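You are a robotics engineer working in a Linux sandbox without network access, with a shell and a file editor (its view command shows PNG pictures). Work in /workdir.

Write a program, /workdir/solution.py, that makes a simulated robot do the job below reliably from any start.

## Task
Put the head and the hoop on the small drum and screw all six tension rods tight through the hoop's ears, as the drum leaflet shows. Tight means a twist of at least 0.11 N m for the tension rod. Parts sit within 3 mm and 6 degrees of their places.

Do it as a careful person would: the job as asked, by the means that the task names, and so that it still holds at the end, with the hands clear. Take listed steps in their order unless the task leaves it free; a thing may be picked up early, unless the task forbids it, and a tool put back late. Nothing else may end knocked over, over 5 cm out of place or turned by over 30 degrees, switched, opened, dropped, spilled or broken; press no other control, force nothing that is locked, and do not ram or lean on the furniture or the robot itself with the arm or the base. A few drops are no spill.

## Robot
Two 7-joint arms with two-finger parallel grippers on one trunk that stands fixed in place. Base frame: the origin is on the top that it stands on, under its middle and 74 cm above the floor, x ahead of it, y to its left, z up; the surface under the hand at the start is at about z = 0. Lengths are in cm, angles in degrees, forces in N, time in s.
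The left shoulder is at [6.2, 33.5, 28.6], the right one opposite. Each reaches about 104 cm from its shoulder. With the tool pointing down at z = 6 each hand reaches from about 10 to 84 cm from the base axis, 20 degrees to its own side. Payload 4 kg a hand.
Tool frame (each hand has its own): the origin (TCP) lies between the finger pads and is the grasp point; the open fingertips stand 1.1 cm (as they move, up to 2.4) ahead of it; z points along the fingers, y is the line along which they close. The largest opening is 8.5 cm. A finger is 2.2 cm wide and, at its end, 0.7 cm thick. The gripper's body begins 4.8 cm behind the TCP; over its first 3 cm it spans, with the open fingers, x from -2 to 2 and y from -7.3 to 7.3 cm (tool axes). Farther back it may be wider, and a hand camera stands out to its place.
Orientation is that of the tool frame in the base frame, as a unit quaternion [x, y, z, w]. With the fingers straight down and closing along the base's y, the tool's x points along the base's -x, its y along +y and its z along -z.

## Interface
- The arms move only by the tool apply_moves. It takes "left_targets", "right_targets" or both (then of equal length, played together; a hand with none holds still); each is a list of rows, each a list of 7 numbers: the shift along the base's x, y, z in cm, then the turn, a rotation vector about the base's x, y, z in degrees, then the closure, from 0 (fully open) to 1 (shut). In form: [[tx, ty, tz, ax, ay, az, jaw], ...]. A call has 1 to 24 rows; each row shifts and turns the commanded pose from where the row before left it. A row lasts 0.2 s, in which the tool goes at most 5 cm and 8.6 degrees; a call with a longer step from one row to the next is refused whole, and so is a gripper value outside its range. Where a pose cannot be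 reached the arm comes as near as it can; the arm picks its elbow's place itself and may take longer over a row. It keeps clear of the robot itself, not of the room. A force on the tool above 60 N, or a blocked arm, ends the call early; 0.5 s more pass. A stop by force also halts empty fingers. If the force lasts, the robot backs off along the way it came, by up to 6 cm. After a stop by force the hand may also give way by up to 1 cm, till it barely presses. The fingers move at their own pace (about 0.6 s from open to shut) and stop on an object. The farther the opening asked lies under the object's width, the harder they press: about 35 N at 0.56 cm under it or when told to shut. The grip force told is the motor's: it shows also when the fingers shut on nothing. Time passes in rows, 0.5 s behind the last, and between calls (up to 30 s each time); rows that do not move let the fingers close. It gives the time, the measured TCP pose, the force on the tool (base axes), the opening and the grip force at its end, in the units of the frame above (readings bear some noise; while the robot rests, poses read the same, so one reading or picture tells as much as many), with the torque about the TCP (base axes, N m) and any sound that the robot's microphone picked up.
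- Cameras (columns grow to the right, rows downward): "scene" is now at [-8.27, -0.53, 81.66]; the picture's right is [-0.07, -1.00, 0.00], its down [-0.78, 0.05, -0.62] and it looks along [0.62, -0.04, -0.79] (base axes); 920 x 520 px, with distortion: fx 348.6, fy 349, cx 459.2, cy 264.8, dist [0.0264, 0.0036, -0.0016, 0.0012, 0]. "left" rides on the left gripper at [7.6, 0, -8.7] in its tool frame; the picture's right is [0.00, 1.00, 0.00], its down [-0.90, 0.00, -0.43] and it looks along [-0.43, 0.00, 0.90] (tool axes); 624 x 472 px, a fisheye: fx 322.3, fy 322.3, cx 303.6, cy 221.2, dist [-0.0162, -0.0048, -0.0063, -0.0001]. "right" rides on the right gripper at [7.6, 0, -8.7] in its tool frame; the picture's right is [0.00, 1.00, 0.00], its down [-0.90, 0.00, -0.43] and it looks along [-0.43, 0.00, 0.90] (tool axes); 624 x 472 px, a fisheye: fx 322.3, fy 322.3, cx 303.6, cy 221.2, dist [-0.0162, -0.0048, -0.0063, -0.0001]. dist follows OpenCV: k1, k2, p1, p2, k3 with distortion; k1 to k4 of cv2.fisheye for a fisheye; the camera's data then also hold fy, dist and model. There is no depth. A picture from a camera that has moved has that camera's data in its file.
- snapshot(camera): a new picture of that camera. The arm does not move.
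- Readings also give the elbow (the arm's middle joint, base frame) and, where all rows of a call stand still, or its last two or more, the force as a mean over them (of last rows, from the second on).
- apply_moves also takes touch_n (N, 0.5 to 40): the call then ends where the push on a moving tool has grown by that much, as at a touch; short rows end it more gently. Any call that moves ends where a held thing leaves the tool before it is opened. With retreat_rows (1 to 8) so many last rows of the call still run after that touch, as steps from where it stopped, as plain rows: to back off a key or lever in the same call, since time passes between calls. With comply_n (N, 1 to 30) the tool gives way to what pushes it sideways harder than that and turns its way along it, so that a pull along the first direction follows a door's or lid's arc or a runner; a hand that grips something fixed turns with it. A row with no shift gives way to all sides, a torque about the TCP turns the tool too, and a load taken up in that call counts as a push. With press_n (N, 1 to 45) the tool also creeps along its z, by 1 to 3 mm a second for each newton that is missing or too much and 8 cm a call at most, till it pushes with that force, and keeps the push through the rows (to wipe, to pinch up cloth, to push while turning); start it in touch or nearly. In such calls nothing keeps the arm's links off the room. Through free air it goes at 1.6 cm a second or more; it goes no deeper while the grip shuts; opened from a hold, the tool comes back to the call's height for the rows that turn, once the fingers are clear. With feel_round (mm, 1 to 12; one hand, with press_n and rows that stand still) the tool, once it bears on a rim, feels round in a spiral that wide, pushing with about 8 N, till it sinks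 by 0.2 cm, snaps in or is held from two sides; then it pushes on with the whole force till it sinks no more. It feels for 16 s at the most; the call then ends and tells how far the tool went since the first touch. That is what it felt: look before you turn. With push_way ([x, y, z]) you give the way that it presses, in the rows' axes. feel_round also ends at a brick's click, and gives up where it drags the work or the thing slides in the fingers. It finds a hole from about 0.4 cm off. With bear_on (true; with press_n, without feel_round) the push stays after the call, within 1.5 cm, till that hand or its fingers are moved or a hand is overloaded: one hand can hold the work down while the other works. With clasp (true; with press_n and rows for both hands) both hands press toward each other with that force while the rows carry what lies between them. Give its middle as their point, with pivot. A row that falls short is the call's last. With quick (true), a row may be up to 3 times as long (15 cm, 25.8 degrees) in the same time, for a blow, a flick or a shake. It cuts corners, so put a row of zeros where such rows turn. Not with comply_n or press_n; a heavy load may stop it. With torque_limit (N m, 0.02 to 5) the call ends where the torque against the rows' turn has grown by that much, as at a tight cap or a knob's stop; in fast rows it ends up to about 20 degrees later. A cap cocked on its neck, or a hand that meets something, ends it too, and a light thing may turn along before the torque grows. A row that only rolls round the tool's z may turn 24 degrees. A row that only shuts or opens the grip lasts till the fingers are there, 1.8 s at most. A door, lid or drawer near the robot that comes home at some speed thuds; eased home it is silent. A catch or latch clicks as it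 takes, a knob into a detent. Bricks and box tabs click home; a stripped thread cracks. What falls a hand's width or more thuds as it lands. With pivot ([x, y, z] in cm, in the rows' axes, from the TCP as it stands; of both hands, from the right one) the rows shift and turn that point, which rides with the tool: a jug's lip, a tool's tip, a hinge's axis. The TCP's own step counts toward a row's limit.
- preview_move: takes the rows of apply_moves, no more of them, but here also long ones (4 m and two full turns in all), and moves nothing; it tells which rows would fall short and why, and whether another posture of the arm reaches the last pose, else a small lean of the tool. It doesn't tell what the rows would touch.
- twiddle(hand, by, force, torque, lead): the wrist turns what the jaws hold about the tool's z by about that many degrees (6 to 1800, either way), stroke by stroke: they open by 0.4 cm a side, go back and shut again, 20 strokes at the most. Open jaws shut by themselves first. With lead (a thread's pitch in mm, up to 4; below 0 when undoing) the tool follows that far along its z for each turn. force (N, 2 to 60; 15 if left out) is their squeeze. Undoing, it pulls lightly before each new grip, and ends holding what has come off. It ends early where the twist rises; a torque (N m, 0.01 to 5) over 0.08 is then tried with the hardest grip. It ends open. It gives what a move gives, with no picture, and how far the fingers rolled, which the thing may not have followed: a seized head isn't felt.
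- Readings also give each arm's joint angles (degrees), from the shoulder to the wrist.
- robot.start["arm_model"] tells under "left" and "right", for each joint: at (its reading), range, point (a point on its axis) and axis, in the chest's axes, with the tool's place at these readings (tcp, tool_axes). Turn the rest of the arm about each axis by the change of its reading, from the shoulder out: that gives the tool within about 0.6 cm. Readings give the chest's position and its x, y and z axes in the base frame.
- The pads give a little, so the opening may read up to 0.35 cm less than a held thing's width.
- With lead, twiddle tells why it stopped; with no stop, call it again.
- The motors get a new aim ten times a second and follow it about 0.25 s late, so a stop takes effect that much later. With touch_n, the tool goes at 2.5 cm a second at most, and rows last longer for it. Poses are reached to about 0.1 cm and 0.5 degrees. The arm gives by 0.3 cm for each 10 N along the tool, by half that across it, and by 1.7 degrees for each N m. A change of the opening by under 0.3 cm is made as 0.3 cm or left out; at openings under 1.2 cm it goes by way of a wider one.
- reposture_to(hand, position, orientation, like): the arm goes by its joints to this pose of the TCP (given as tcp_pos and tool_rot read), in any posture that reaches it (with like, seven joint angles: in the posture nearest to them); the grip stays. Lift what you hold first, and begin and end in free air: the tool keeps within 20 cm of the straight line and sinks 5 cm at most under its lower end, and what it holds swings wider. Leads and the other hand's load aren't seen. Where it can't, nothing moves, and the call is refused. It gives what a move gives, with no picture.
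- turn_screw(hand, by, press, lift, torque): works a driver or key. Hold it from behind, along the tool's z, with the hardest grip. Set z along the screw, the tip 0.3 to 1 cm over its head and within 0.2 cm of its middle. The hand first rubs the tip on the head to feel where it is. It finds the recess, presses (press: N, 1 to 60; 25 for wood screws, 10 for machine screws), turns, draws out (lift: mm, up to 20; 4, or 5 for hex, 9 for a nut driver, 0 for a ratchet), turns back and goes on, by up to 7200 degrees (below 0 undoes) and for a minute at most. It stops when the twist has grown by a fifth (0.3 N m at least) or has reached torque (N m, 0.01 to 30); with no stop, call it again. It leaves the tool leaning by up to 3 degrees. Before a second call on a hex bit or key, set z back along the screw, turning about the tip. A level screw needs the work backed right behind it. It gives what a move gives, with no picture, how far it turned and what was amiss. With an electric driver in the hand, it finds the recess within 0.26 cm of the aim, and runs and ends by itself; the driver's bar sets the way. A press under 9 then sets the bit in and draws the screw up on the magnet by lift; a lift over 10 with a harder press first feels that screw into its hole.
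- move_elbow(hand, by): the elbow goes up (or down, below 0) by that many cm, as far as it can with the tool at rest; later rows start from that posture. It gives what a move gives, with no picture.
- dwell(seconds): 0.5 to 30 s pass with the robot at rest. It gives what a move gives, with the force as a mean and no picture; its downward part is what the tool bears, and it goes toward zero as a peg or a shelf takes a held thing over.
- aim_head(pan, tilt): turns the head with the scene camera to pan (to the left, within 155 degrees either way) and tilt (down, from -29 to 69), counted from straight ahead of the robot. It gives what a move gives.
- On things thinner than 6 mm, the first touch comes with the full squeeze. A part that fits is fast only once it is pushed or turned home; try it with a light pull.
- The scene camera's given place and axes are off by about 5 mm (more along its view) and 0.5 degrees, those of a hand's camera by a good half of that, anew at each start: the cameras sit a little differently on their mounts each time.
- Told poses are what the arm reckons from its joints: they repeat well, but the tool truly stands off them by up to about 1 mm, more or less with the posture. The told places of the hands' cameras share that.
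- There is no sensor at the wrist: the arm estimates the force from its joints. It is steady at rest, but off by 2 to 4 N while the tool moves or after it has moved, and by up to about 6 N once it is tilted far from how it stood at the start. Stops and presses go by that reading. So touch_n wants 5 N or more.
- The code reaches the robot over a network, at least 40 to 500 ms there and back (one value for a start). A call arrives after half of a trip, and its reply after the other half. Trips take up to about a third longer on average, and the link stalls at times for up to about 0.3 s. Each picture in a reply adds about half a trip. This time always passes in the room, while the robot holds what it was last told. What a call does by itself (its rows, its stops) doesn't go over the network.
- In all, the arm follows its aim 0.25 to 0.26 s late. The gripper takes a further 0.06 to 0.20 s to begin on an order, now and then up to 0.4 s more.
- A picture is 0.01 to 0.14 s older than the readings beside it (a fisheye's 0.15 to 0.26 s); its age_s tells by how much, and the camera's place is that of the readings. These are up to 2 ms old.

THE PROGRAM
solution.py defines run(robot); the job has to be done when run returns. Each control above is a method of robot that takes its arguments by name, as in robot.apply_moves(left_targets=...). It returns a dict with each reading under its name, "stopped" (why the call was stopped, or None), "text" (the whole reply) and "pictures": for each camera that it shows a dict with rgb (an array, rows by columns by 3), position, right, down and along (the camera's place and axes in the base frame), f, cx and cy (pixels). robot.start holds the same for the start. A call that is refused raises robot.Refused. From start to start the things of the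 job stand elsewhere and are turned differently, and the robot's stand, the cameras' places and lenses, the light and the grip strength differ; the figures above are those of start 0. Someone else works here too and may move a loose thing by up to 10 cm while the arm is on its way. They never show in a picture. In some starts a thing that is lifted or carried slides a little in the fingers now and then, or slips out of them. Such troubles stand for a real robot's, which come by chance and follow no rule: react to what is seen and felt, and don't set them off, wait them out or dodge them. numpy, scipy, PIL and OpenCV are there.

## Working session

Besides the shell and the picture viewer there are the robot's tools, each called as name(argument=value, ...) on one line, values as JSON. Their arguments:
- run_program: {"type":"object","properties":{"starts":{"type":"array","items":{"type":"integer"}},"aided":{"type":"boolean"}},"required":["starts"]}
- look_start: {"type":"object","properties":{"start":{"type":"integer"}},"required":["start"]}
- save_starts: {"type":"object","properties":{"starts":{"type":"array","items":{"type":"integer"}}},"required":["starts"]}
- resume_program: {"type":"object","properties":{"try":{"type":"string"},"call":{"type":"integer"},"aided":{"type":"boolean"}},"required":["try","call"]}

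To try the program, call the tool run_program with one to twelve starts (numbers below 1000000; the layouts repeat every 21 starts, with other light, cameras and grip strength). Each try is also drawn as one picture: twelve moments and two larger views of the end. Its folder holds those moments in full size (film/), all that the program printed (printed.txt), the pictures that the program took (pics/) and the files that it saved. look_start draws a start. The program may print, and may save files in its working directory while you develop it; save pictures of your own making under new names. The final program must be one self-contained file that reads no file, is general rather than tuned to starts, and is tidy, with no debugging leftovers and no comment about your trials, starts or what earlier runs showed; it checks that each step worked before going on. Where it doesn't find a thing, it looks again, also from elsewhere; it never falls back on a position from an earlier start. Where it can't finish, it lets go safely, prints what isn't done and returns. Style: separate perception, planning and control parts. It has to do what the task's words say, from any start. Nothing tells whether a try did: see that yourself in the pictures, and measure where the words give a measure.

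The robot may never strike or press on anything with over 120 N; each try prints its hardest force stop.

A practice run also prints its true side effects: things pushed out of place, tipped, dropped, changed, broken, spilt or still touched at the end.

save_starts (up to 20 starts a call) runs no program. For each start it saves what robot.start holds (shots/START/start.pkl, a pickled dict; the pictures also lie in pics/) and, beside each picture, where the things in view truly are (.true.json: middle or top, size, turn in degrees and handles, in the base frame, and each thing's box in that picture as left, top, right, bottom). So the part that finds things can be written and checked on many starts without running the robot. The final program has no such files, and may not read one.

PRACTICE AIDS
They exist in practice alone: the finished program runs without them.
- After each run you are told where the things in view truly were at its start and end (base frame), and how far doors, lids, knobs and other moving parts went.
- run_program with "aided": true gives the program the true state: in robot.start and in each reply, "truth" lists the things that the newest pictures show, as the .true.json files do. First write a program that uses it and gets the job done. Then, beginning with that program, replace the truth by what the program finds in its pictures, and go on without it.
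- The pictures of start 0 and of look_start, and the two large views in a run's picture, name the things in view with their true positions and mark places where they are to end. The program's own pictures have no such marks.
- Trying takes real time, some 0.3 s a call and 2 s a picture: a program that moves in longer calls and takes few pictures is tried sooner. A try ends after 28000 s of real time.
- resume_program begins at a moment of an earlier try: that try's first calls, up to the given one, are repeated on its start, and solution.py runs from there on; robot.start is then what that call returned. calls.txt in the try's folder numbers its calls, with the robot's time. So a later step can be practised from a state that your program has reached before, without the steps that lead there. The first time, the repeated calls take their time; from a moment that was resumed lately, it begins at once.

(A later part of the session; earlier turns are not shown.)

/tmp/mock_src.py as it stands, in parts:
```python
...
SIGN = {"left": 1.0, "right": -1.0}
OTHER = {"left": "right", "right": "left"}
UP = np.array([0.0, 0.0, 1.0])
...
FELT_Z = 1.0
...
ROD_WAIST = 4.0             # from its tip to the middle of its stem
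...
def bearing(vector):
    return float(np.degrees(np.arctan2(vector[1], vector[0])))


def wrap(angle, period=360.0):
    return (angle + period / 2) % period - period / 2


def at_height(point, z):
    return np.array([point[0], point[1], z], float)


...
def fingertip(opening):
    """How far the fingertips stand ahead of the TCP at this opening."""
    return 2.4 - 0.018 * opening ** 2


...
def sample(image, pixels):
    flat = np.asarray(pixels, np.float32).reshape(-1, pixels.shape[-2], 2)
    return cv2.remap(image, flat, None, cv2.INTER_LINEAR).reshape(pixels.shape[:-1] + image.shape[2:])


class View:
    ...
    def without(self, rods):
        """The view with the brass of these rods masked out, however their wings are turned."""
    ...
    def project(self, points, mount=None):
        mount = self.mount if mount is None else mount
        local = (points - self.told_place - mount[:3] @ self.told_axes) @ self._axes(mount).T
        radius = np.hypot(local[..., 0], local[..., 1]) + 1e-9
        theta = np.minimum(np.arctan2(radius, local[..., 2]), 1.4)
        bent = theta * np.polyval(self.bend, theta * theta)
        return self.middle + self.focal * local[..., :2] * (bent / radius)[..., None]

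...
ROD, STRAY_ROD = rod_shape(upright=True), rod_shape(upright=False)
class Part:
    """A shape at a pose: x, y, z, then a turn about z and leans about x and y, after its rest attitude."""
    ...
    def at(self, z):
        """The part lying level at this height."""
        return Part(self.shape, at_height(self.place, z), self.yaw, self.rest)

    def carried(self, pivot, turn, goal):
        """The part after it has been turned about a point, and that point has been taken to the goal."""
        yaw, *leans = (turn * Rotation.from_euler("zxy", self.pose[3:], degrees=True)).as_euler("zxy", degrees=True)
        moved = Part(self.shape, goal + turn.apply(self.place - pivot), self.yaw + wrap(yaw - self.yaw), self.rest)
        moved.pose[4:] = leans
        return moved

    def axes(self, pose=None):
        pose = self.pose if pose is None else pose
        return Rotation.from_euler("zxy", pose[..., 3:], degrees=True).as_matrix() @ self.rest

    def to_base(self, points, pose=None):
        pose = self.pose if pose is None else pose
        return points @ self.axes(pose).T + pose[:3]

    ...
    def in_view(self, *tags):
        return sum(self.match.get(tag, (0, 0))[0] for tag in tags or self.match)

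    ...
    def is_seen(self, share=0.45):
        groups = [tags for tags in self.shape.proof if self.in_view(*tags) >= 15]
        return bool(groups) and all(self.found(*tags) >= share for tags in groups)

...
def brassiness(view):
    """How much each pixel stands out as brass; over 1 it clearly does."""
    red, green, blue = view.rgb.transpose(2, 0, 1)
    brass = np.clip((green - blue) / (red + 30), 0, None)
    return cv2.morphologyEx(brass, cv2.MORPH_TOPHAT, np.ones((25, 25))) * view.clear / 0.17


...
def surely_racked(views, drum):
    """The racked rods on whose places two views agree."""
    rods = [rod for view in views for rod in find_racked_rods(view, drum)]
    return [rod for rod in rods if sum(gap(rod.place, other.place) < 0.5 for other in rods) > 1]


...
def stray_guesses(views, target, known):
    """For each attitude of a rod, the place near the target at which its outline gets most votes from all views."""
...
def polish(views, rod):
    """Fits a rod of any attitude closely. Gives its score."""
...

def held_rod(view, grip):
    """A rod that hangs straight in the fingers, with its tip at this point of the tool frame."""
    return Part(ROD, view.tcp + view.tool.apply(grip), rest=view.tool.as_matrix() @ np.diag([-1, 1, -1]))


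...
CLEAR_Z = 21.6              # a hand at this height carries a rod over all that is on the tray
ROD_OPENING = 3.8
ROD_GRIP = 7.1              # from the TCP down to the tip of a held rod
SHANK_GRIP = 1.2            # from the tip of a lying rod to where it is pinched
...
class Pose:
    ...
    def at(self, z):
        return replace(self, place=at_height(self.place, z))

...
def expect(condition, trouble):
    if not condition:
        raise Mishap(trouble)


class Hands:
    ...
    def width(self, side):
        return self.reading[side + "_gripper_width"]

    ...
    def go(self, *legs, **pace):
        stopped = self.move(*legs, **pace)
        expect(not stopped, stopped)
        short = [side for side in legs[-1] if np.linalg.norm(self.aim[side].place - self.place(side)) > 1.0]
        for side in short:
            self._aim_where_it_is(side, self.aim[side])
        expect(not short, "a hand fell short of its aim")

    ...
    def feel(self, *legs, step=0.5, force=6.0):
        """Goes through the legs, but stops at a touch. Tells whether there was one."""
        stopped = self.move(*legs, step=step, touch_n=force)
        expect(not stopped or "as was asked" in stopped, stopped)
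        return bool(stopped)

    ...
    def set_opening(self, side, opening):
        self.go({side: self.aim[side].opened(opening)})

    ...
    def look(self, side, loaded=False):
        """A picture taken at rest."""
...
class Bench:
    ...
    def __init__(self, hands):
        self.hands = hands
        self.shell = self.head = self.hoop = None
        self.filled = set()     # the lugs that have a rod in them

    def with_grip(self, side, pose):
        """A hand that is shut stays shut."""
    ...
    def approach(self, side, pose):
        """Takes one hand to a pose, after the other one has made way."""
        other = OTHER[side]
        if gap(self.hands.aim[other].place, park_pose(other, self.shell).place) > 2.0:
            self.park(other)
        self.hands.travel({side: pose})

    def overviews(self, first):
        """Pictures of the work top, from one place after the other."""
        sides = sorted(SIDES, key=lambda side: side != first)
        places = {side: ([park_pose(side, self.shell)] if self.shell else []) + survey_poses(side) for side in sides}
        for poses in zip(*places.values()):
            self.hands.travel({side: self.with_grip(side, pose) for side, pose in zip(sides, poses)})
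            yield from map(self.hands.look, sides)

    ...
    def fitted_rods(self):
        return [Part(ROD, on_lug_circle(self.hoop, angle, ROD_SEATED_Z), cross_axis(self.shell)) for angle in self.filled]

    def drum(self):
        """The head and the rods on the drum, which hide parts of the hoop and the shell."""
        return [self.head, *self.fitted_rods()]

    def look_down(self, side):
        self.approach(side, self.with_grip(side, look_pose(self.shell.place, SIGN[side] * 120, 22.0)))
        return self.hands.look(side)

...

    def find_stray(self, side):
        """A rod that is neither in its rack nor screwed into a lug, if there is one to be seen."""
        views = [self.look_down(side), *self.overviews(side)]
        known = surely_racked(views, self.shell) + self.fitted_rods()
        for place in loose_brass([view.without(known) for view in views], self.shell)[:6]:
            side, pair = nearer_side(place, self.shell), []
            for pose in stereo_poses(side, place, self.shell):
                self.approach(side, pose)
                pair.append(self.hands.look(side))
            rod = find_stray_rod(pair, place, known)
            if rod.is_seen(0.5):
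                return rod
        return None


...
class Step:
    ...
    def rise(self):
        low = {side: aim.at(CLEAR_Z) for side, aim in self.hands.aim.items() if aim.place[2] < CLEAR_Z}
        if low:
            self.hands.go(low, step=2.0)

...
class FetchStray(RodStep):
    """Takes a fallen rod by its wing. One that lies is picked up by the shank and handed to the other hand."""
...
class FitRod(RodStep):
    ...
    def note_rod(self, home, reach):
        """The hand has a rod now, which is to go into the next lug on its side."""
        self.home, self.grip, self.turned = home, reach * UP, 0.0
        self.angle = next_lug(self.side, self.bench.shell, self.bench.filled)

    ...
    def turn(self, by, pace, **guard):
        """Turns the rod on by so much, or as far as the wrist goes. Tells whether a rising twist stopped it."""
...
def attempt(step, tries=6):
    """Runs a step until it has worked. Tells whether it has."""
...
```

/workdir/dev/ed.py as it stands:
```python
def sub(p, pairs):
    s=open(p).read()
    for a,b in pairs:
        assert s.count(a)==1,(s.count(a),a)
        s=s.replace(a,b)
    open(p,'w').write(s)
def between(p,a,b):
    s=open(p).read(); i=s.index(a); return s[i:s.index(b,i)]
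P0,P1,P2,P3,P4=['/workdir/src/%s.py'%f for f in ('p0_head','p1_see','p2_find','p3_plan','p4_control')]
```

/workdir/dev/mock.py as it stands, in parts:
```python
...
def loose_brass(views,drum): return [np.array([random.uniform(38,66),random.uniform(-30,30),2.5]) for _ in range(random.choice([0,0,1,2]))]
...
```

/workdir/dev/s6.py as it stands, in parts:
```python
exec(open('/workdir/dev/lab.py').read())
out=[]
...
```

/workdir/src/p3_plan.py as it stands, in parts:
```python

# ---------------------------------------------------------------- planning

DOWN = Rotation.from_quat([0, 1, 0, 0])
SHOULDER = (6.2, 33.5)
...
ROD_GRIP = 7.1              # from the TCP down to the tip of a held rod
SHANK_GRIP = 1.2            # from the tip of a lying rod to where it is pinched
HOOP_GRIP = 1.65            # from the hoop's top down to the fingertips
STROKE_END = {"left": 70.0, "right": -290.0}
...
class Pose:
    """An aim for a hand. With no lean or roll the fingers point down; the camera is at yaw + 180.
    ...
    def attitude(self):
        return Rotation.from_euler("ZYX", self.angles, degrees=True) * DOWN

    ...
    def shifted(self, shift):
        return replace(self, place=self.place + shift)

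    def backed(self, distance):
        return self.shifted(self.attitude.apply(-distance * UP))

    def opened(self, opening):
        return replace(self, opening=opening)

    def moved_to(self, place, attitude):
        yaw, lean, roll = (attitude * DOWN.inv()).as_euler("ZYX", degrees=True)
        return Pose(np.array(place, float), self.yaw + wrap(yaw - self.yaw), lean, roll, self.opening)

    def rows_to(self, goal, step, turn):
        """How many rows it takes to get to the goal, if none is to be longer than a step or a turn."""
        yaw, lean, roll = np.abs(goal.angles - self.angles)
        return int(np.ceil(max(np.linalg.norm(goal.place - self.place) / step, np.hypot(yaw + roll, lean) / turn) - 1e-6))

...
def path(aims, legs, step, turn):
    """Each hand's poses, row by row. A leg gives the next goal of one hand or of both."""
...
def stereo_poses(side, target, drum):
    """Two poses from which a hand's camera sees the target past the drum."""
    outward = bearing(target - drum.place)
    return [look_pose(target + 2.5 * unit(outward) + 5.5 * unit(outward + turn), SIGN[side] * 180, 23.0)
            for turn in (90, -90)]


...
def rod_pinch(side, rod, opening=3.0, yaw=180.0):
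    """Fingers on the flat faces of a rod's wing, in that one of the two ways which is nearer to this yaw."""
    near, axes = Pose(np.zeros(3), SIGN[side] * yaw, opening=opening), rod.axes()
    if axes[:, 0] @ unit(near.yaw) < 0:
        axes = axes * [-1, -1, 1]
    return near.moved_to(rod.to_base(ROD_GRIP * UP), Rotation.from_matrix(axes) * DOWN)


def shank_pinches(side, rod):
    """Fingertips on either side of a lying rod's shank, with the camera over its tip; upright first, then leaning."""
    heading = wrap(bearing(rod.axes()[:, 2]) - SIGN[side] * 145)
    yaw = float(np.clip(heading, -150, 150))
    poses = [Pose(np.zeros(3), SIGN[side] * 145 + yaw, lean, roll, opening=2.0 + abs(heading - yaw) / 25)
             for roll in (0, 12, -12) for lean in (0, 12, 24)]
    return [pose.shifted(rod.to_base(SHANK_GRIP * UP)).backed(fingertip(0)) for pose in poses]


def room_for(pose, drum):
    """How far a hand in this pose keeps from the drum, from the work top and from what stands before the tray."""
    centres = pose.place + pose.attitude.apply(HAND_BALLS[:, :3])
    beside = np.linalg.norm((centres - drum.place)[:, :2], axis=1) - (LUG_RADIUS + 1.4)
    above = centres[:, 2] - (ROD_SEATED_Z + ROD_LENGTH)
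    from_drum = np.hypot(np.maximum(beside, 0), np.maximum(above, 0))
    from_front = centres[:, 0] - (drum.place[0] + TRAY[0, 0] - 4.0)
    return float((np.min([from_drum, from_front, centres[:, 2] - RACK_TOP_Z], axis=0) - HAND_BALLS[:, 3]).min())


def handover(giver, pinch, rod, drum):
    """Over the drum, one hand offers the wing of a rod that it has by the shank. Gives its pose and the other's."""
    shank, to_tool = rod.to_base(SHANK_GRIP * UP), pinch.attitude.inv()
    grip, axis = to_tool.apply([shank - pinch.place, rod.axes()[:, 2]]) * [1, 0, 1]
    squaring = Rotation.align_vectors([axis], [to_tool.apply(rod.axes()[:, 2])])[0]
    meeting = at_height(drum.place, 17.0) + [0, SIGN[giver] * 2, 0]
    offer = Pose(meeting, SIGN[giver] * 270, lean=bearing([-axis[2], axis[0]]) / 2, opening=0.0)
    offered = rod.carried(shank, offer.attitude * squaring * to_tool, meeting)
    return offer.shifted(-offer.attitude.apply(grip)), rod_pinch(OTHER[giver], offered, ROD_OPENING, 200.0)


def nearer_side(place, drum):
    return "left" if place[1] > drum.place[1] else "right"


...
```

```bash
cd /workdir && sed -n 430,820p src/p4_control.py
```

```text
    def check(self):
        bench = self.bench
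        view = bench.look_down(self.side)
        hoop = follow(view, Part(HOOP, at_height(bench.head.place, HOOP_SEATED_Z), bench.shell.yaw), 0.8, 1.0, 4.0, 4.0)
        expect(hoop.is_seen(), "the hoop is not on the drum")
        head = follow(view, bench.head, 0.6, scene=[hoop])
        expect(abs(hoop.place[2] - HOOP_SEATED_Z) < 0.3 and hoop.lean < 2.0 and gap(hoop.place, head.place) < 0.3
               and abs(hoop.yaw - bench.shell.yaw) < 1.5, "the hoop does not sit well")
        bench.hoop, bench.head = hoop.at(HOOP_SEATED_Z), head

    def recover(self):
        if self.home is not None:
            self.hands.go({self.side: self.home.at(self.hands.aim[self.side].place[2])}, step=2.0)
            self.hands.feel({self.side: self.home})
            self.release()
        self.rise()


class RodStep(Step):
    """A step in which one hand takes a rod by its wing."""

    def __init__(self, bench, side):
        super().__init__(bench)
        self.side = side

    def pinch(self, pose):
        """Comes onto a wing and shuts the fingers."""
        hands, side = self.hands, self.side
        hands.go({side: pose.backed(3.0)}, step=2.0)
        expect(not hands.feel({side: pose}, force=10), "the fingers met something")
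        self.shut()

    def shut(self):
        self.hands.set_opening(self.side, 0.0)
        expect(0.6 < self.hands.width(self.side) < 1.0, "the fingers have missed the wing")


class FetchStray(RodStep):
    """Takes a fallen rod by its wing. One that lies is picked up by the shank and handed to the other hand."""
    name = "picking up a fallen rod"

    def __init__(self, bench, rod):
        super().__init__(bench, nearer_side(rod.place, bench.shell))
        self.rod, self.giver = rod, self.side
        self.home = None        # where the first hand can let go of the rod

    def run(self):
        if self.rod.lean < 62:
            self.pinch(self.come_near([rod_pinch(self.side, self.rod, yaw=yaw) for yaw in (200.0, 85.0)]))
            self.home = self.hands.aim[self.side]
            self.hands.go({self.side: self.home.backed(4.0)}, step=1.0)
        else:
            self.take_shank(self.come_near(shank_pinches(self.side, self.rod)))
            self.hand_over()

    def come_near(self, poses):
        """Gives the first of these poses that has room enough, and takes the hand to just before it."""
        pose = max(poses, key=lambda pose: min(room_for(pose, self.bench.shell), 0.5))
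        expect(room_for(pose, self.bench.shell) > -1.5, "there is no room for a hand")
        self.bench.approach(self.side, pose.backed(3.0).at(CLEAR_Z))
        expect(not self.hands.feel({self.side: pose.backed(3.0)}, force=10), "the hand met something")
        return pose

    def take_shank(self, pose):
        hands, side = self.hands, self.side
        if hands.feel({side: pose.shifted(UP)}, {side: pose.shifted(-0.9 * UP)}, step=0.3, force=8):
            hands.go({side: hands.aim[side].shifted(0.1 * UP)})
        self.home = hands.aim[side].opened(0.0)
        hands.go({side: self.home})
        expect(0.15 < hands.width(side) < 0.7, "the fingers have missed the shank")
        expect(not hands.feel({side: self.home.shifted(2 * UP)}, force=10), "the rod does not come up")

    def hand_over(self):
        hands, giver = self.hands, self.giver
        offer, take = handover(giver, self.home, self.rod, self.bench.shell)
        hands.go({giver: hands.aim[giver].at(CLEAR_Z)}, step=1.5)
        hands.go({giver: offer.at(CLEAR_Z)}, {giver: offer}, step=2.0, turn=6.0)
        expect(hands.width(giver) > 0.15, "the rod has slipped")
        self.side = OTHER[giver]
        hands.go({self.side: take.backed(10.0)})
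        self.pinch(take)
        hands.set_opening(giver, 2.5)
        self.home = None
        hands.go({giver: hands.aim[giver].backed(5.0)}, step=1.5)

    def recover(self):
        """Lays the rod down again where it was taken."""
        hands, giver = self.hands, self.giver
        if self.side != giver:
            hands.set_opening(self.side, ROD_OPENING)
            hands.go({self.side: hands.aim[self.side].backed(5.0)}, step=1.5)
            self.side = giver
        if self.home is not None:
            self.bench.approach(giver, self.home.at(CLEAR_Z))
            hands.feel({giver: self.home}, force=10)
            self.home = None
        hands.set_opening(giver, 3.0)
        self.rise()


class FitRod(RodStep):
    """Takes a rod from the rack, sets it through an ear into the lug and screws it tight."""

    def __init__(self, bench, number):
        super().__init__(bench, SIDES[(number - 1) % 2])
        self.name = f"screwing in rod {number}"
        self.number, self.begun = number, False
        self.angle = None       # the lug
        self.home = None        # where the held rod's tip can be set down
        self.grip = None        # the held rod's tip in the tool frame
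        self.wing = None        # the grasp on the rod once it is in the lug
        self.turned = 0.0
        self.free = []          # readings of the twist and the opening while the rod runs free

    def run(self):
        rod = self.look_again() if self.begun else None
        self.begun = True
        if rod and self.angle is not None and rod.lean < 10 and gap(rod.place, self.ear()) < 0.8:
            self.take_wing(rod)
        else:
            if rod:
                self.fetch(rod)
            elif self.grip is None:
                self.pick_up()
            self.set_in()
        self.bench.filled.add(self.angle)
        twist = self.screw_in()
        self.rise()
        print(f"Rod {self.number} is tight: it has borne {twist:.2f} N m.")

    def look_again(self):
        """Finds the drum anew. Gives the rod that has been left in this lug or has fallen, if any."""
        view = self.bench.find_drum(self.side)
        if self.grip is not None:
            return None
        rod = self.angle is not None and self.bench.rod_in_lug(view, self.angle)
        if rod and rod.is_seen(0.55):
            return rod
        self.bench.filled.discard(self.angle)
        return self.bench.find_stray(self.side)

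    def note_rod(self, home, reach):
        """The hand has a rod now, which is to go into the next lug on its side."""
        self.home, self.grip, self.turned = home, reach * UP, 0.0
        self.angle = next_lug(self.side, self.bench.shell, self.bench.filled)

    def pick_up(self):
        hands, bench = self.hands, self.bench
        rods = bench.find("rod", partial(find_racked_rods, drum=bench.shell), self.side)
        rod = min(rods, key=lambda rod: gap(rod.place, bench.shell.place + [0, SIGN[self.side] * 12, 0]))
        side = self.side = nearer_side(rod.place, bench.shell)
        bench.approach(side, look_pose(rod.place + ROD_LENGTH * UP, SIGN[side] * 180, 14.0, 15.0, 3.0))
        rod = upright_rod(hands.look(side), rod.place, 0.6, [RACK_TOP])
        expect(rod.is_seen(), "the rod is not where it was seen")
        self.pinch(rod_pinch(side, rod))
        self.note_rod(rod.place, hands.place(side)[2] - ROD_RACKED_Z)
        hands.go({side: hands.aim[side].shifted(4 * UP)}, step=1.0)

    def fetch(self, rod):
        step = FetchStray(self.bench, rod)
        expect(attempt(step, tries=1), "the fallen rod is not in the hand")
        self.side = step.side
        self.note_rod(at_height(self.bench.shell.place, FELT_Z) + [0, SIGN[self.side] * 15.5, 0], ROD_GRIP)

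    def measure(self, view):
        """Sees how the rod hangs in the fingers now."""
        rod = find_held_rod(view, self.grip)
        expect(self.hands.width(self.side) > 0.5 and rod.is_seen(0.4), "the rod has slipped")
        grip = view.tool.inv().apply(rod.place - view.tcp)
        if np.linalg.norm(grip - self.grip) > 0.18:
            self.grip = grip
        return rod

    def tip_at(self, point, **attitude):
        aim = replace(self.hands.aim[self.side], **attitude)
        return {self.side: replace(aim, place=point - aim.attitude.apply(self.grip))}

    def tip_height(self):
        return self.hands.place(self.side)[2] - self.grip[2]

    def see_drum(self, view, shift, turn, *scene):
        hoop = follow(view, self.bench.hoop, shift, turn=turn, scene=[*scene, *self.bench.drum()])
        expect(hoop.is_seen(0.4), "the drum is not where it was seen")
        self.bench.note_drum(hoop)

    def ear(self):
        return on_lug_circle(self.bench.hoop, self.angle, EAR_Z)

    def set_in(self):
        hands, bench, side = self.hands, self.bench, self.side
        bench.approach(side, lug_look_pose(side, bench.shell, self.angle))
        view = hands.look(side)
        rod = self.measure(view)
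        self.see_drum(view, 1.0, 6.0, rod)
        shell = follow(view, Part(SHELL, at_height(bench.hoop.place, RIM_Z), bench.hoop.yaw), 0.2, turn=1.5,
                       scene=[rod, bench.hoop, *bench.drum()])
        if shell.found("lug", "bore") > 0.3:
            bench.shell = shell
        hands.go(self.tip_at(self.ear() + 3 * UP, yaw=insertion_yaw(side, bench.shell)), step=2.0)
        hands.feel(self.tip_at(self.ear() + 0.8 * UP))
        view = hands.look(side)
        self.see_drum(view, 0.3, 1.0, self.measure(view))
        self.through_ear()
        self.into_lug()

    def through_ear(self):
        hands, side = self.hands, self.side
        for _ in range(3):
            hands.feel(self.tip_at(self.ear() + 0.4 * UP), self.tip_at(self.ear() - 0.8 * UP), step=0.3)
            if self.tip_height() < EAR_Z - 0.45:
                return
            view = hands.look(side, loaded=True)
            rod = follow(view, held_rod(view, [*self.grip[:2], view.tcp[2] - EAR_Z]), 0.3)
            expect(rod.is_seen(0.4), "the rod has slipped")
            self.grip = view.tool.inv().apply(rod.place - view.tcp)
            self.see_drum(view, 0.3, 1.0, rod)
            hands.go({side: hands.aim[side].shifted(0.6 * UP)})
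        raise Mishap("the rod does not go through the ear")

    def into_lug(self):
        hands, side = self.hands, self.side
        mouth = on_lug_circle(self.bench.shell, self.angle, LUG_MOUTH_Z)
        for force in (6.0, 8.0):
            points = [point for point in (mouth + 0.8 * UP, mouth - 0.6 * UP) if point[2] < self.tip_height()]
            if self.tip_height() > LUG_MOUTH_Z + 0.15:
                hands.feel(*map(self.tip_at, points), step=0.3, force=force)
        expect(hands.width(side) > 0.5, "the rod has slipped")
        expect(self.tip_height() < LUG_TOP_Z + 0.3, "the rod sticks in the ear")
        aim = hands.aim[side]
        self.wing = Pose(at_height(aim.place + aim.attitude.apply(self.grip), LUG_MOUTH_Z + ROD_GRIP), aim.yaw, opening=0.0)
        self.grip = None
        if gap(self.wing.place, aim.place) > 0.25:
            self.regrip(0.0)

    def take_wing(self, rod):
        """Takes hold again of a rod that stands in its lug."""
        rod = Part(ROD, at_height(self.ear(), LUG_MOUTH_Z), bearing(rod.axes()[:, 0]))
        pose = rod_pinch(self.side, rod, ROD_OPENING)
        self.bench.approach(self.side, pose.backed(3.0))
        self.pinch(pose)
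        if not 0 < self.turned < THREAD_TURN + 180:
            self.hands.seek_hole(self.side)
        self.wing = pose.opened(0.0)
        self.turned = min(self.turned, THREAD_TURN)

    def regrip(self, back):
        """Takes a new grip in line with the rod, so many degrees back."""
        hands, side = self.hands, self.side
        centred = replace(self.wing, yaw=hands.aim[side].yaw, opening=ROD_OPENING)
        hands.set_opening(side, ROD_OPENING)
        hands.go({side: centred})
        hands.go({side: replace(centred, yaw=centred.yaw + back)}, turn=12.0)
        hands.trim(side)
        self.shut()

    def turn(self, by, pace, **guard):
        """Turns the rod on by so much, or as far as the wrist goes. Tells whether a rising twist stopped it."""
        hands, side = self.hands, self.side
        if hands.aim[side].yaw - 1.0 < STROKE_END[side]:
            self.regrip(180.0)
        start = replace(hands.aim[side], lean=0.0, roll=0.0)
        if start.angles.tolist() != hands.aim[side].angles.tolist():
            hands.go({side: start})
        stopped = hands.move({side: replace(start, yaw=max(start.yaw - by, STROKE_END[side]))}, turn=pace, **guard)
        self.turned += start.yaw - hands.aim[side].yaw
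        expect(not stopped or "torque grew" in stopped, stopped)
        return bool(stopped)

    def strain(self):
        return np.array([self.hands.twist(self.side), self.hands.width(self.side)])

    def is_seated(self):
        """The reading of the twist wanders, but a rod on its seat also pries the fingers apart with its wing."""
        twist, pried = self.strain() - np.median(self.free, axis=0)
        return twist > TIGHT_TWIST and twist + 5.5 * pried > 0.6

    def let_go(self):
        """Opens the fingers. Gives the twist of which that has relieved the wrist."""
        loaded = self.hands.twist(self.side)
        self.hands.set_opening(self.side, ROD_OPENING)
        return loaded - self.hands.twist(self.side)

    def screw_in(self):
        """Fast strokes up to where the seat is due, then single degrees. Gives the twist that the rod has borne."""
        self.free.append(self.strain())
        while self.turned < 2 * THREAD_TURN:
            short = THREAD_TURN - self.turned
            if short > 14:
                if not self.turn(short - 12, 12.0, torque_limit=0.35):
                    self.free.append(self.strain())
                    continue
            elif short > 1:
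                self.turn(short - 0.5, 1.5, torque_limit=0.4)
            elif short < -10:
                self.turn(20.0, 2.0, torque_limit=0.3)
            for _ in range(4):
                if self.is_seated():
                    twist = self.let_go()
                    if twist > TIGHT_TWIST + TWIST_WANDER:
                        return twist
                    self.shut()
                self.turn(1.0, 1.0)
        raise Mishap("the rod does not come tight")

    def recover(self):
        hands, side = self.hands, self.side
        if self.grip is not None:
            in_ear = gap(hands.place(side), self.ear()) < 1.0 and self.tip_height() < EAR_Z - 0.45
            if in_ear or hands.width(side) < 0.5:
                self.grip = None
        if self.grip is None:
            hands.set_opening(side, ROD_OPENING)
        self.rise()

    def give_up(self):
        """Sets a rod down that is still in the fingers, into its rack if it came from there."""
        hands, side = self.hands, self.side
        if self.grip is not None:
            hands.travel({side: Pose(at_height(self.home, 15.0), SIGN[side] * 180, opening=0.0)})
            hands.feel(self.tip_at(at_height(self.home, RACK_TOP_Z + 0.8)), self.tip_at(self.home))
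            if self.tip_height() > RACK_TOP_Z - 0.5:
                hands.seek_hole(side)
            self.grip = None
            self.recover()


class Inspect(Step):
    """Sees that the hoop is on its seat and that each lug has its rod."""
    name = "checking the finished drum"

    def run(self):
        bench = self.bench
        unseen = set(bench.filled)
        for side in SIDES:
            view = bench.find_drum(side)
            unseen = {angle for angle in unseen if not bench.rod_in_lug(view, angle)}
            if not unseen:
                return
        raise Mishap("not every rod is to be seen in its lug")


class Withdraw(Step):
    name = "taking the hands clear"

    def run(self):
        self.rise()
        self.hands.go({side: aim.opened(OPEN) for side, aim in self.hands.aim.items()})
        if self.bench.shell:
            self.bench.park(*SIDES)


def succeeds(step, action):
    try:
        action()
    except (Mishap, step.hands.robot.Refused) as trouble:
        print(f"Trouble while {step.name}: {trouble}")
        return False
    return True


def attempt(step, tries=6):
    """Runs a step until it has worked. Tells whether it has."""
    for _ in range(tries):
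        if succeeds(step, step.run):
            return True
        for _ in range(3):
            if succeeds(step, step.recover):
                break
    succeeds(step, step.give_up)
    return False


def assemble(bench):
    """Does the job in the leaflet's order. Gives the names of the steps that are left undone."""
    steps = [kind(bench) for kind in (TakePosture, MeasureShell, PutHeadOn, PutHoopOn)]
    for k, step in enumerate(steps):
        if not attempt(step):
            return [step.name for step in steps[k:]] + ["screwing in the six rods"]
    steps = [FitRod(bench, number) for number in range(1, 7)]
    return [step.name for step in (*steps, Inspect(bench)) if not attempt(step)]


def run(robot):
    bench = Bench(Hands(robot))
    undone = assemble(bench)
    if not attempt(Withdraw(bench)):
        undone.append(Withdraw.name)
    print("Not done: " + "; ".join(undone) if undone else "The drum is assembled.")
```

```bash
cd /workdir && cat dev/wrap.py dev/x_3.py dev/ed.py; cp dev/old/final_021.py solution.py
```

```text
# ================================================================ development only
import pickle as _pk, sys as _sys, time as _time, json as _json
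_LOG = open('log.txt', 'a', buffering=1)
np.set_printoptions(precision=2, suppress=True, linewidth=250)
def log(*a): print(*a, file=_LOG)
_state = dict(n=0, truth=[], t=0)
def _where():
    f, names = _sys._getframe(2), []
    while f:
        n = f.f_code.co_name
        if 'self' in f.f_locals and isinstance(f.f_locals['self'], (Step, Bench)): names.append(n if n != 'run' else type(f.f_locals['self']).__name__)
        f = f.f_back
    return '.'.join(names[::-1])
class _Robot:
    def __init__(s, robot): s._r = robot; s.start = robot.start; s.Refused = robot.Refused; s.known = set(robot.start) | {'truth', 'pictures'}
    def __getattr__(s, name):
        def call(**k):
            try: r = getattr(s._r, name)(**k)
            except s.Refused as e: log('REFUSED', name, _where(), e); raise
            if 'time_s' in r: _state['t'] = r['time_s']
            if name == 'snapshot': _state['truth'] = r.get('truth') or []; _state['pic'] = r['pictures'][k['camera']]
            elif name != 'dwell':
                hs = [h for h in SIDES if h + '_targets' in k or k.get('hand') == h]
                o = {a: b for a, b in k.items() if not a.endswith('_targets') and a not in ('position', 'orientation', 'like', 'hand')}
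                for h in hs:
                    y, l, ro = (Rotation.from_quat(r[h + '_tool_rot']) * DOWN.inv()).as_euler('ZYX', degrees=True)
                    log('%7.1f' % r['time_s'], _where(), h, len(k.get(h + '_targets', ())), o or '', 'P', r[h + '_tcp_pos'], 'A %.1f %.1f %.1f' % (y, l, ro), 'F', r[h + '_force'], 'T', r[h + '_ft_torque'], 'w', r[h + '_gripper_width'], 'J7', r[h + '_joint angles'][6], 'E', np.round(r[h + '_elbow']).tolist())
                if r['stopped']: log('    STOP', r['stopped'])
                extra = [l for l in r['text'].split('\n') if l.strip() and l.split(':')[0] not in s.known and 'stopped' not in l and 'allow a turn' not in l and 'mean force' not in l]
                if extra: log('    TEXT', str(extra)[:400])
            return r
        return call
_look = Hands.look
def _look2(self, side, **k):
    v = _look(self, side, **k); _state['n'] += 1; v.truth = _state['truth']; v.number = _state['n']; tag = _where()
    _pk.dump(dict(picture=_state['pic'], side=side, tcp=v.tcp, mount=v.mount.copy(), opening=self.width(side), truth=v.truth, tag=tag), open('%03d_%s_%s.pkl' % (v.number, tag, side), 'wb'))
    log('%7.1f' % _state['t'], 'LOOK', v.number, tag, side, v.tcp)
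    return v
Hands.look = _look2
_NAMES = {id(SHELL): 'shell', id(HEAD): 'head', id(HOOP): 'hoop', id(ROD): 'rod', id(STRAY_ROD): 'rod', id(FINGERS): 'fingers'}
def _err(view, p):
    n = _NAMES[id(p.shape)]; ts = [t for t in getattr(view, 'truth', []) if n in t['name']]
    if not ts: return ''
    c = p.to_base(np.array([0, 0, dict(shell=-4.25, head=-0.7, hoop=-1.05, rod=3.25)[n]]))
    t = min(ts, key=lambda t: np.linalg.norm(c - t['centre']))
    return 'ERR %s yaw %.1f tilt %s' % (c - t['centre'], 0 if n == 'head' else wrap(p.yaw - t['yaw'], 180 if n == 'rod' else 60), t.get('tilt'))
def _logfit(view, p, what):
    if p is None: log('    FIT', what, None); return
    log('    FIT', what, getattr(view, 'number', 0), _NAMES[id(p.shape)], p.pose, ' '.join('%s %d/%d' % (k, v[1], v[0]) for k, v in sorted(p.match.items())), _err(view, p))
_depth = [0]
def _spy(name):
    f = globals()[name]
    def g(view, *a, **k):
        _depth[0] += 1; t = _time.process_time()
        try: r = f(view, *a, **k)
        finally: _depth[0] -= 1
        if not _depth[0]:
            for p in (r if isinstance(r, list) else [r]): _logfit(view, p, name + ' %.1fs' % (_time.process_time() - t))
        return r
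    globals()[name] = g
for _n in ('follow', 'find_ring', 'find_drum', 'upright_rod', 'find_racked_rods', 'find_held_rod', 'find_held_hoop', 'find_fingers'): _spy(_n)
_fs = find_stray_rod
def find_stray_rod(views, target, known):
    r = _fs(views, target, known); log('    TARGET', target, 'lean %.0f' % r.lean, 'heading %.0f' % bearing(r.axes()[:, 2])); _logfit(views[1], r, 'stray'); return r
_lb = loose_brass
def loose_brass(views, drum):
    r = _lb(views, drum); log('    LOOSE', np.round(r, 1).tolist()); return r
_cal = calibrate
def calibrate(s, f):
    r = _cal(s, f); log('    CAL', r[0].pose, 'misfit %.2f' % r[1], len(f), {v.side: v.mount for v, _ in s}, _err(s[0][0], r[0])); return r
_print = print
def print(*a, **k):
    if 'file' not in k: _print('%7.1f' % _state['t'], 'SAY', *a, file=_LOG)
    _print(*a, **k)
_run = run
def run(robot):
    _run(_Robot(robot))

_move = Hands.move
def _move2(self, *legs, **k):
    r = _move(self, *legs, **k)
    for h in legs[-1]: log('    OFF', h, self.place(h) - self.aim[h].place)
    return r
Hands.move = _move2


import random
def drops(kinds, rods=(1, 2, 3, 4, 5, 6), quick=True):
    set_in = FitRod.set_in
    def dropping(self):
        hands, bench, side = self.hands, self.bench, self.side
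        if getattr(self, 'dropped', False) or self.number not in rods: return set_in(self)
        self.dropped = True
        rng = random.Random(int(abs(hands.robot.start['right_tcp_pos'][0] * 1000)) + self.number + SEED)
        kind = rng.choice(kinds)
        look = lug_look_pose(side, bench.shell, self.angle)
        if kind in ('path', 'look'):
            bench.approach(side, hands.aim[side].at(CLEAR_Z).toward(look, rng.random() if kind == 'path' else 1))
        elif kind == 'low':
            bench.approach(side, hands.aim[side].at(CLEAR_Z).toward(look, rng.uniform(.3, .7)).at(CLEAR_Z if gap(hands.aim[side].toward(look, .7).place, bench.shell.place) < 15 else 12))
        elif kind == 'rack':
            hands.go({side: hands.aim[side].shifted(np.array([rng.uniform(-.4, .4), rng.uniform(-.4, .4), rng.uniform(0, 6)]))})
        elif kind == 'head':
            bench.approach(side, replace(look, roll=8, place=at_height(bench.shell.place + rng.uniform(1, 5) * unit(bench.shell.yaw + self.angle + rng.uniform(-20, 20)), CLEAR_Z)))
        elif kind == 'ear':
            bench.approach(side, look); hands.go(self.tip_at(self.ear() + rng.uniform(1, 3) * UP + rng.uniform(0, .5) * unit(rng.uniform(0, 360))))
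        else:
            f = FitRod.into_lug; FitRod.into_lug = lambda s: None
            try: set_in(self)
            finally: FitRod.into_lug = f
            d = unit(bench.shell.yaw + self.angle + rng.choice([90, -90, 130, -130, 60, -60]))
            aim = hands.aim[side]; turn = Rotation.from_rotvec(20 * np.cross(UP, d), degrees=True); p = self.ear() - 0.15 * UP
            hands.go({side: aim.moved_to(p + turn.apply(aim.place - p), turn * aim.attitude)}, step=0.5, turn=3.0)
        log('SAY DROP', kind, side, hands.place(side))
        hands.set_opening(side, 3.0); self.grip = None
        raise Mishap('dropped on purpose')
    FitRod.set_in = dropping
    def short(self):
        while self.turned < 200: self.turn(180, 12.0, torque_limit=0.35)
        self.let_go(); return 0.0
    if quick: FitRod.screw_in = short
    ho = FetchStray.hand_over; sh = RodStep.pinch
    def pinch(self, pose):
        if isinstance(self, FetchStray):
            self.hands.go({self.side: pose.backed(3.0)}, step=2.0)
            v = self.hands.look(self.side)
            for t in v.truth:
                if 'rod' in t['name'] and np.linalg.norm(np.subtract(t['centre'], pose.place)) < 7:
                    log('SAY WINGERR', pose.attitude.inv().apply(np.subtract(t['centre'], pose.place)) - 3.85 * UP, t['tilt'], pose.angles)
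        sh(self, pose)
    RodStep.pinch = pinch
def sub(p, pairs):
    s=open(p).read()
    for a,b in pairs:
        assert s.count(a)==1,(s.count(a),a)
        s=s.replace(a,b)
    open(p,'w').write(s)
def between(p,a,b):
    s=open(p).read(); i=s.index(a); return s[i:s.index(b,i)]
P0,P1,P2,P3,P4=['/workdir/src/%s.py'%f for f in ('p0_head','p1_see','p2_find','p3_plan','p4_control')]
```

```bash
cd /workdir && cp -r src dev/old/src_023 && cat > /tmp/e.py <<'EOF'
import sys; sys.path.insert(0,'/workdir/dev')
from ed import *
sub(P2, [(between(P2,'def find_stray_rod','def held_rod'), '''def shows_brass(view, rod):
    points = [(x, 0, z) for x in (-0.8, 0, 0.8) for z in (5.5, 6.1)] + [(0, 0, z) for z in (3.6, 4.2, 4.8)]
    return np.median(sample(brassiness(view), view.project(rod.to_base(np.array(points))))) > 0.4


def find_stray_rod(views, target, known):
    """The rod, other than the known ones, that two views show near the target, however it stands or lies."""
    guesses = sorted(stray_guesses(views, target, known), key=lambda guess: -guess[0])
    views = [view.without(known) for view in views]
    rod = max((rod for _, rod in guesses[:16]), key=partial(polish, views))
    return rod if rod.is_seen(0.5) and rod.in_view("wing") >= 50 and any(shows_brass(v, rod) for v in views) else None


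def find_offered_rod(views, guess):
    """The rod that the other hand holds out; it may have swung in those fingers."""
    rod = Part(STRAY_ROD, guess.place, rest=guess.axes())
    for _ in range(2):
        polish(views, rod)
    return rod


''')])
sub(P3, [
('''SHANK_GRIP = 1.2            # from the tip of a lying rod to where it is pinched
''','''SHANK_GRIP = 1.2            # from the tip of a lying rod to where it is pinched by the shank
WING_GRIP = 6.0             # and to where it is pinched by the wing
'''),
('''    def rows_to(self''','''    def swung(self, pivot, turn):
        return self.moved_to(pivot + turn.apply(self.place - pivot), turn * self.attitude)

    def rows_to(self'''),
(between(P3,'def shank_pinches','def room_for'), '''def easing(pose, rod):
    """A rod that leans in a hole is jammed there. This pose has brought it halfway upright and begun to draw it."""
    return pose.swung(rod.to_base(2.6 * UP), Rotation.from_rotvec(np.cross(rod.axes()[:, 2], UP) / 2)).backed(0.5)


def cross_pinches(side, rod, along, opening):
    """Fingertips on either side of a lying rod, with the camera over its tip; upright first, then leaning."""
    heading = wrap(bearing(rod.axes()[:, 2]) - SIGN[side] * 145)
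    yaw = float(np.clip(heading, -150, 150))
    poses = [Pose(np.zeros(3), SIGN[side] * 145 + yaw, lean, roll, opening + abs(heading - yaw) / 25)
             for roll in (0, 12, -12) for lean in (0, 12, 24)]
    return [pose.shifted(rod.to_base(along * UP)).backed(fingertip(0)) for pose in poses]


def free_felt(side, drum):
    """A place between the drum and the racks with room for a hand all round."""
    return at_height(drum.place, FELT_Z) + [5, SIGN[side] * 17, 0]


'''),
('''Gives its pose and the other's."""''','''Gives its pose and the rod."""'''),
('''    offered = rod.carried(shank, offer.attitude * squaring * to_tool, meeting)
    return offer.shifted(-offer.attitude.apply(grip)), rod_pinch(OTHER[giver], offered, ROD_OPENING, 200.0)
''','''    return offer.shifted(-offer.attitude.apply(grip)), rod.carried(shank, offer.attitude * squaring * to_tool, meeting)


def offer_looks(side, rod):
    """Two poses in line with an offered rod, from which the taking hand's camera sees it."""
    pose = rod_pinch(side, rod, ROD_OPENING, 200.0).backed(5.0)
    return [pose.swung(pose.place, Rotation.from_rotvec(-SIGN[side] * 60 * rod.axes()[:, 2], degrees=True)), pose]
'''),
])
sub(P4, [
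('''        self.filled = set()     # the lugs that have a rod in them
''','''        self.filled = set()     # the lugs that have a rod in them
        self.racked = []        # the rods that stood in their racks at the last search for a fallen one
'''),
(between(P4,'    def find_stray(self','\n\n# ------'), '''    def stray_near(self, place):
        """The rod, neither racked nor screwed in, that two close looks show near this place, if any."""
        side, views = nearer_side(place, self.shell), []
        for pose in stereo_poses(side, place, self.shell):
            self.approach(side, pose)
            views.append(self.hands.look(side))
        return find_stray_rod(views, place, self.racked + self.fitted_rods())

    def find_stray(self, side):
        """Looks all over the drum and the tray for a fallen rod. Gives it, if there is one to be seen."""
        views = [self.look_down(side), *self.overviews(side)]
        self.racked = surely_racked(views, self.shell)
        places = loose_brass([view.without(self.racked + self.fitted_rods()) for view in views], self.shell)
        return next(filter(None, map(self.stray_near, places[:6])), None)
'''),
(between(P4,'class FetchStray','class FitRod'), '''class FetchStray(RodStep):
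    """Takes a fallen rod by its wing. One that lies is picked up by the shank and handed to the other hand."""
    name = "picking up a fallen rod"
    LYING = 62.0                # a rod that leans more than this can't be taken from its end

    def __init__(self, bench, rod):
        super().__init__(bench, nearer_side(rod.place, bench.shell))
        self.rod, self.giver = rod, self.side
        self.home = None        # where the first hand can let go of the rod

    def run(self):
        if self.begun:
            self.look_again(self.rod.to_base(ROD_WAIST * UP))
            if self.rod.lean > self.LYING:
                self.move_aside()
        self.begun = True
        if self.rod.lean > self.LYING:
            self.lift_across(SHANK_GRIP, 2.0)
            self.hand_over()
        else:
            self.draw_out()

    def look_again(self, place):
        rod = self.bench.stray_near(place)
        expect(rod, "the fallen rod is not where it was seen")
        self.rod = rod
        self.side = self.giver = nearer_side(rod.place, self.bench.shell)

    def come_near(self, poses):
        """Gives the first of these poses that has room enough, and takes the hand to just before it."""
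        pose = max(poses, key=lambda pose: min(room_for(pose, self.bench.shell), 0.5))
        expect(room_for(pose, self.bench.shell) > -1.5, "there is no room for a hand")
        self.bench.approach(self.side, pose.backed(3.0).at(CLEAR_Z))
        expect(not self.hands.feel({self.side: pose.backed(3.0)}, force=10), "the hand met something")
        return pose

    def draw_out(self):
        hands, side = self.hands, self.side
        self.pinch(self.come_near([rod_pinch(side, self.rod, yaw=yaw).backed(0.6) for yaw in (200.0, 85.0)]))
        eased = easing(hands.aim[side], self.rod)
        expect(not hands.feel({side: eased}, {side: eased.backed(4.0)}, force=10), "the rod does not come up")

    def lift_across(self, along, opening):
        hands, side = self.hands, self.side
        pose = self.come_near(cross_pinches(side, self.rod, along, opening))
        if hands.feel({side: pose.shifted(UP)}, {side: pose.shifted(-0.9 * UP)}, step=0.3, force=8):
            hands.go({side: hands.aim[side].shifted(0.1 * UP)})
        pinch = hands.aim[side].opened(0.0)
        hands.go({side: pinch})
        expect(0.15 < hands.width(side) < opening - (0.7 if along == WING_GRIP else 1.3), "the fingers have missed the rod")
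        expect(not hands.feel({side: pinch.shifted(2 * UP)}, force=10), "the rod does not come up")
        self.home = pinch
        hands.go({side: pinch.at(CLEAR_Z)}, step=1.5)

    def move_aside(self):
        """Takes a rod whose shank could not be had by the wing, and lays it where there is room."""
        self.lift_across(WING_GRIP, ROD_OPENING)
        place = free_felt(self.side, self.bench.shell)
        self.home = replace(self.home, place=place + fingertip(0) * UP, yaw=SIGN[self.side] * 270)
        self.recover()
        self.look_again(place + [0, SIGN[self.side] * (WING_GRIP - ROD_WAIST), 1.0])

    def hand_over(self):
        hands, giver, taker = self.hands, self.giver, OTHER[self.giver]
        offer, rod = handover(giver, self.home, self.rod, self.bench.shell)
        hands.go({giver: offer.at(CLEAR_Z)}, {giver: offer}, step=2.0, turn=6.0)
        expect(hands.width(giver) > 0.15, "the rod has slipped")
        self.side, poses, views = taker, offer_looks(taker, rod), []
        hands.go({taker: poses[0].backed(5.0)})
        for pose in poses:
            hands.go({taker: pose}, step=2.0)
            views.append(hands.look(taker))
        rod = find_offered_rod(views, rod)
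        expect(rod.is_seen(), "the rod is not where it should be")
        self.pinch(rod_pinch(taker, rod, ROD_OPENING, 200.0))
        hands.set_opening(giver, 2.5)
        self.home = None
        hands.go({giver: hands.aim[giver].backed(5.0)}, step=1.5)

    def recover(self):
        """Lays the rod down again."""
        hands, giver = self.hands, self.giver
        if self.side != giver:
            hands.set_opening(self.side, ROD_OPENING)
            hands.go({self.side: hands.aim[self.side].backed(5.0)}, step=1.5)
            self.side = giver
        if self.home is not None:
            self.bench.approach(giver, self.home.at(CLEAR_Z))
            hands.feel({giver: self.home}, force=10)
            self.home = None
        hands.set_opening(giver, max(hands.width(giver) + 1.2, 2.0))
        self.rise()


'''),
('''        super().__init__(bench)
        self.side = side

    def pinch''','''        super().__init__(bench)
        self.side, self.begun = side, False

    def pinch'''),
('''        self.number, self.begun = number, False
''','''        self.number = number
'''),
('''attempt(step, tries=1)''','''attempt(step, tries=2)'''),
('''self.note_rod(at_height(self.bench.shell.place, FELT_Z) + [0, SIGN[self.side] * 15.5, 0], ROD_GRIP)''','''self.note_rod(free_felt(self.side, self.bench.shell), ROD_GRIP)'''),
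])
EOF
python3 /tmp/e.py && cat dev/mock.py
```

```text
"""Exercises the control flow with a kinematic robot and stubbed perception; injects random troubles."""
import sys,os,pickle,random,glob,io,contextlib,traceback
os.chdir('/tmp'); src=''.join(open('/workdir/src/%s.py'%f).read() for f in ('p0_head','p1_see','p2_find','p3_plan','p4_control'))
open('/tmp/mock_src.py','w').write(src); exec(compile(src,'/tmp/mock_src.py','exec'))
START=pickle.load(open('/workdir/shots/0/start.pkl','rb')); P=0
def bad(k=1): return random.random()<P*k
def good(p):
    p=copy.copy(p); ok=not bad(); p.match={t:(40,40 if ok else 0) for g in p.shape.proof for t in g}; return p
def follow(view,guess,*a,**k):
    p=good(guess)
    if bad(): p.pose=p.pose+np.random.normal(0,1,6)*[.3,.3,.3,1,2,2]
    return p
def find_ring(view,shape,heights): return None if bad(5) else good(Part(shape,{id(SHELL):(50,-1.5,9.5),id(HEAD):(47,-27,5.2),id(HOOP):(47,random.choice([24,18]),3.1) if len(heights)>1 else (50,-1.5,11.1)}[id(shape)],30))
def find_drum(view): return find_ring(view,HOOP,[1])
def find_held_hoop(view,g): return follow(view,g)
def brass_spots(view): return [view.project(np.array([50,-1.5,12.2])+9.3*unit(a)) for a in range(30,390,60)] if not bad(10) else []
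def find_racked_rods(view,drum): return [] if bad(5) else [good(Part(ROD,(63.8,SIGN[view.side]*20,1.4)))]
def loose_brass(views,drum): return [np.array([random.uniform(38,66),random.uniform(-30,30),2.5]) for _ in range(random.choice([0,0,1,2]))]
def find_stray_rod(views,target,known):
    a=rod_attitudes(); return good(Part(STRAY_ROD,at_height(target,1.8),rest=a[random.randrange(len(a))].as_matrix()))
View.without=lambda s,k:s
def calibrate(s,f): return s[0][1],1.0
def grain_of(rgb,clear): return None
class Mock:
    class Refused(Exception): pass
    def __init__(s):
        s.start=START; s.pos={h:np.array(START[h+'_tcp_pos'],float) for h in SIDES}; s.rot={h:Rotation.from_quat(START[h+'_tool_rot']) for h in SIDES}; s.w={h:8.5 for h in SIDES}; s.swing=False; s.turned=0; s.calls=0; s.yaw={h:0 for h in SIDES}
    def read(s,stopped=None):
        s.calls+=1; r=dict(stopped=stopped,text='',time_s=0)
        for h in SIDES: r.update({h+'_tcp_pos':s.pos[h].round(2).tolist(),h+'_tool_rot':s.rot[h].as_quat().tolist(),h+'_gripper_width':s.w[h],h+'_force':[0,0,0],h+'_ft_torque':[0,0,min(.7,max(0,s.turned-2160)*.3)*(s.w[h]<2)]})
        return r
    def move_elbow(s,hand,by): return s.read()
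    def dwell(s,seconds): return s.read()
    def snapshot(s,camera):
        ax=CAMERA_AXES@s.rot[camera].as_matrix().T; d=dict(START['pictures'][camera]); d.update(right=ax[0],down=ax[1],along=ax[2],rgb=d['rgb'][:40,:40]); return dict(pictures={camera:d})
    def reposture_to(s,hand,position,orientation,like):
        if bad(3): raise s.Refused('no')
        s.pos[hand]=np.array(position); s.rot[hand]=Rotation.from_quat(orientation); s.yaw[hand]=SIGN[hand]*180+wrap((s.rot[hand]*DOWN.inv()).as_euler('ZYX',degrees=True)[0]-180); return s.read()
    def apply_moves(s,**k):
        hs=[h for h in SIDES if h+'_targets' in k]; n=len(k[hs[0]+'_targets']); assert 1<=n<=24 and all(len(k[h+'_targets'])==n for h in hs)
        import json; json.dumps(k)
        for i in range(n):
            for h in hs:
                r=np.array(k[h+'_targets'][i]); assert np.linalg.norm(r[:3])<=5 and 0<=r[6]<=1,r
                a=np.linalg.norm(r[3:6]); assert a<=8.6 or (a<=24 and not r[:5].any()),r
                s.pos[h]=s.pos[h]+r[:3]; s.rot[h]=Rotation.from_rotvec(r[3:6],degrees=True)*s.rot[h]; s.yaw[h]+=r[5]
                assert -25<SIGN[h]*s.yaw[h]<310,(h,s.yaw[h]); assert s.pos[h][2]>0.5,s.pos[h]
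                w=8.5*(1-r[6]); neardrum=gap(s.pos[h],(50,-1.5))<12
                if w<0.1 and s.w[h]>1: s.w[h]=0 if bad() else 0.35 if s.pos[h][2]<5 or 11.5<s.pos[h][2]<13 else 0.8
                elif w>0.1: s.w[h]=w
                if not neardrum: s.turned=0
                elif s.w[h]==0.8 and s.pos[h][2]<15.5:
                    s.turned-=r[5]; s.swing=s.turned>2162
                    if 'torque_limit' in k and s.turned>2161: return s.read('the torque grew by the amount asked')
                if 'touch_n' in k and s.w[h]==0.8 and neardrum and s.pos[h][2]<14.0: s.pos[h][2]=14; return s.read("the force on the tool changed by as much as was asked; on the row's line")
            if bad(0.01): return s.read('blocked')
            if 'touch_n' in k and bad(0.1): return s.read('the force on the tool changed by as much as was asked')
            if 'torque_limit' in k and bad(0.1): return s.read('the torque grew by the amount asked')
        return s.read()
from collections import Counter
C=Counter()
for seed in range(int(sys.argv[1])):
    random.seed(seed); np.random.seed(seed); P=0 if seed==0 else random.choice([.01,.03,.1]); m=Mock(); out=io.StringIO()
    try:
        with contextlib.redirect_stdout(out): run(m)
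    except Exception: print(seed,out.getvalue()); traceback.print_exc(); break
    if seed==0: print('calls',m.calls,out.getvalue())
    C.update(l[:110] for l in out.getvalue().split('\n') if l)
    if any(w<1 for w in m.w.values()): C['ENDED SHUT']+=1
for k,v in C.most_common(int(sys.argv[2]) if len(sys.argv)>2 else 12): print(v,k)
```

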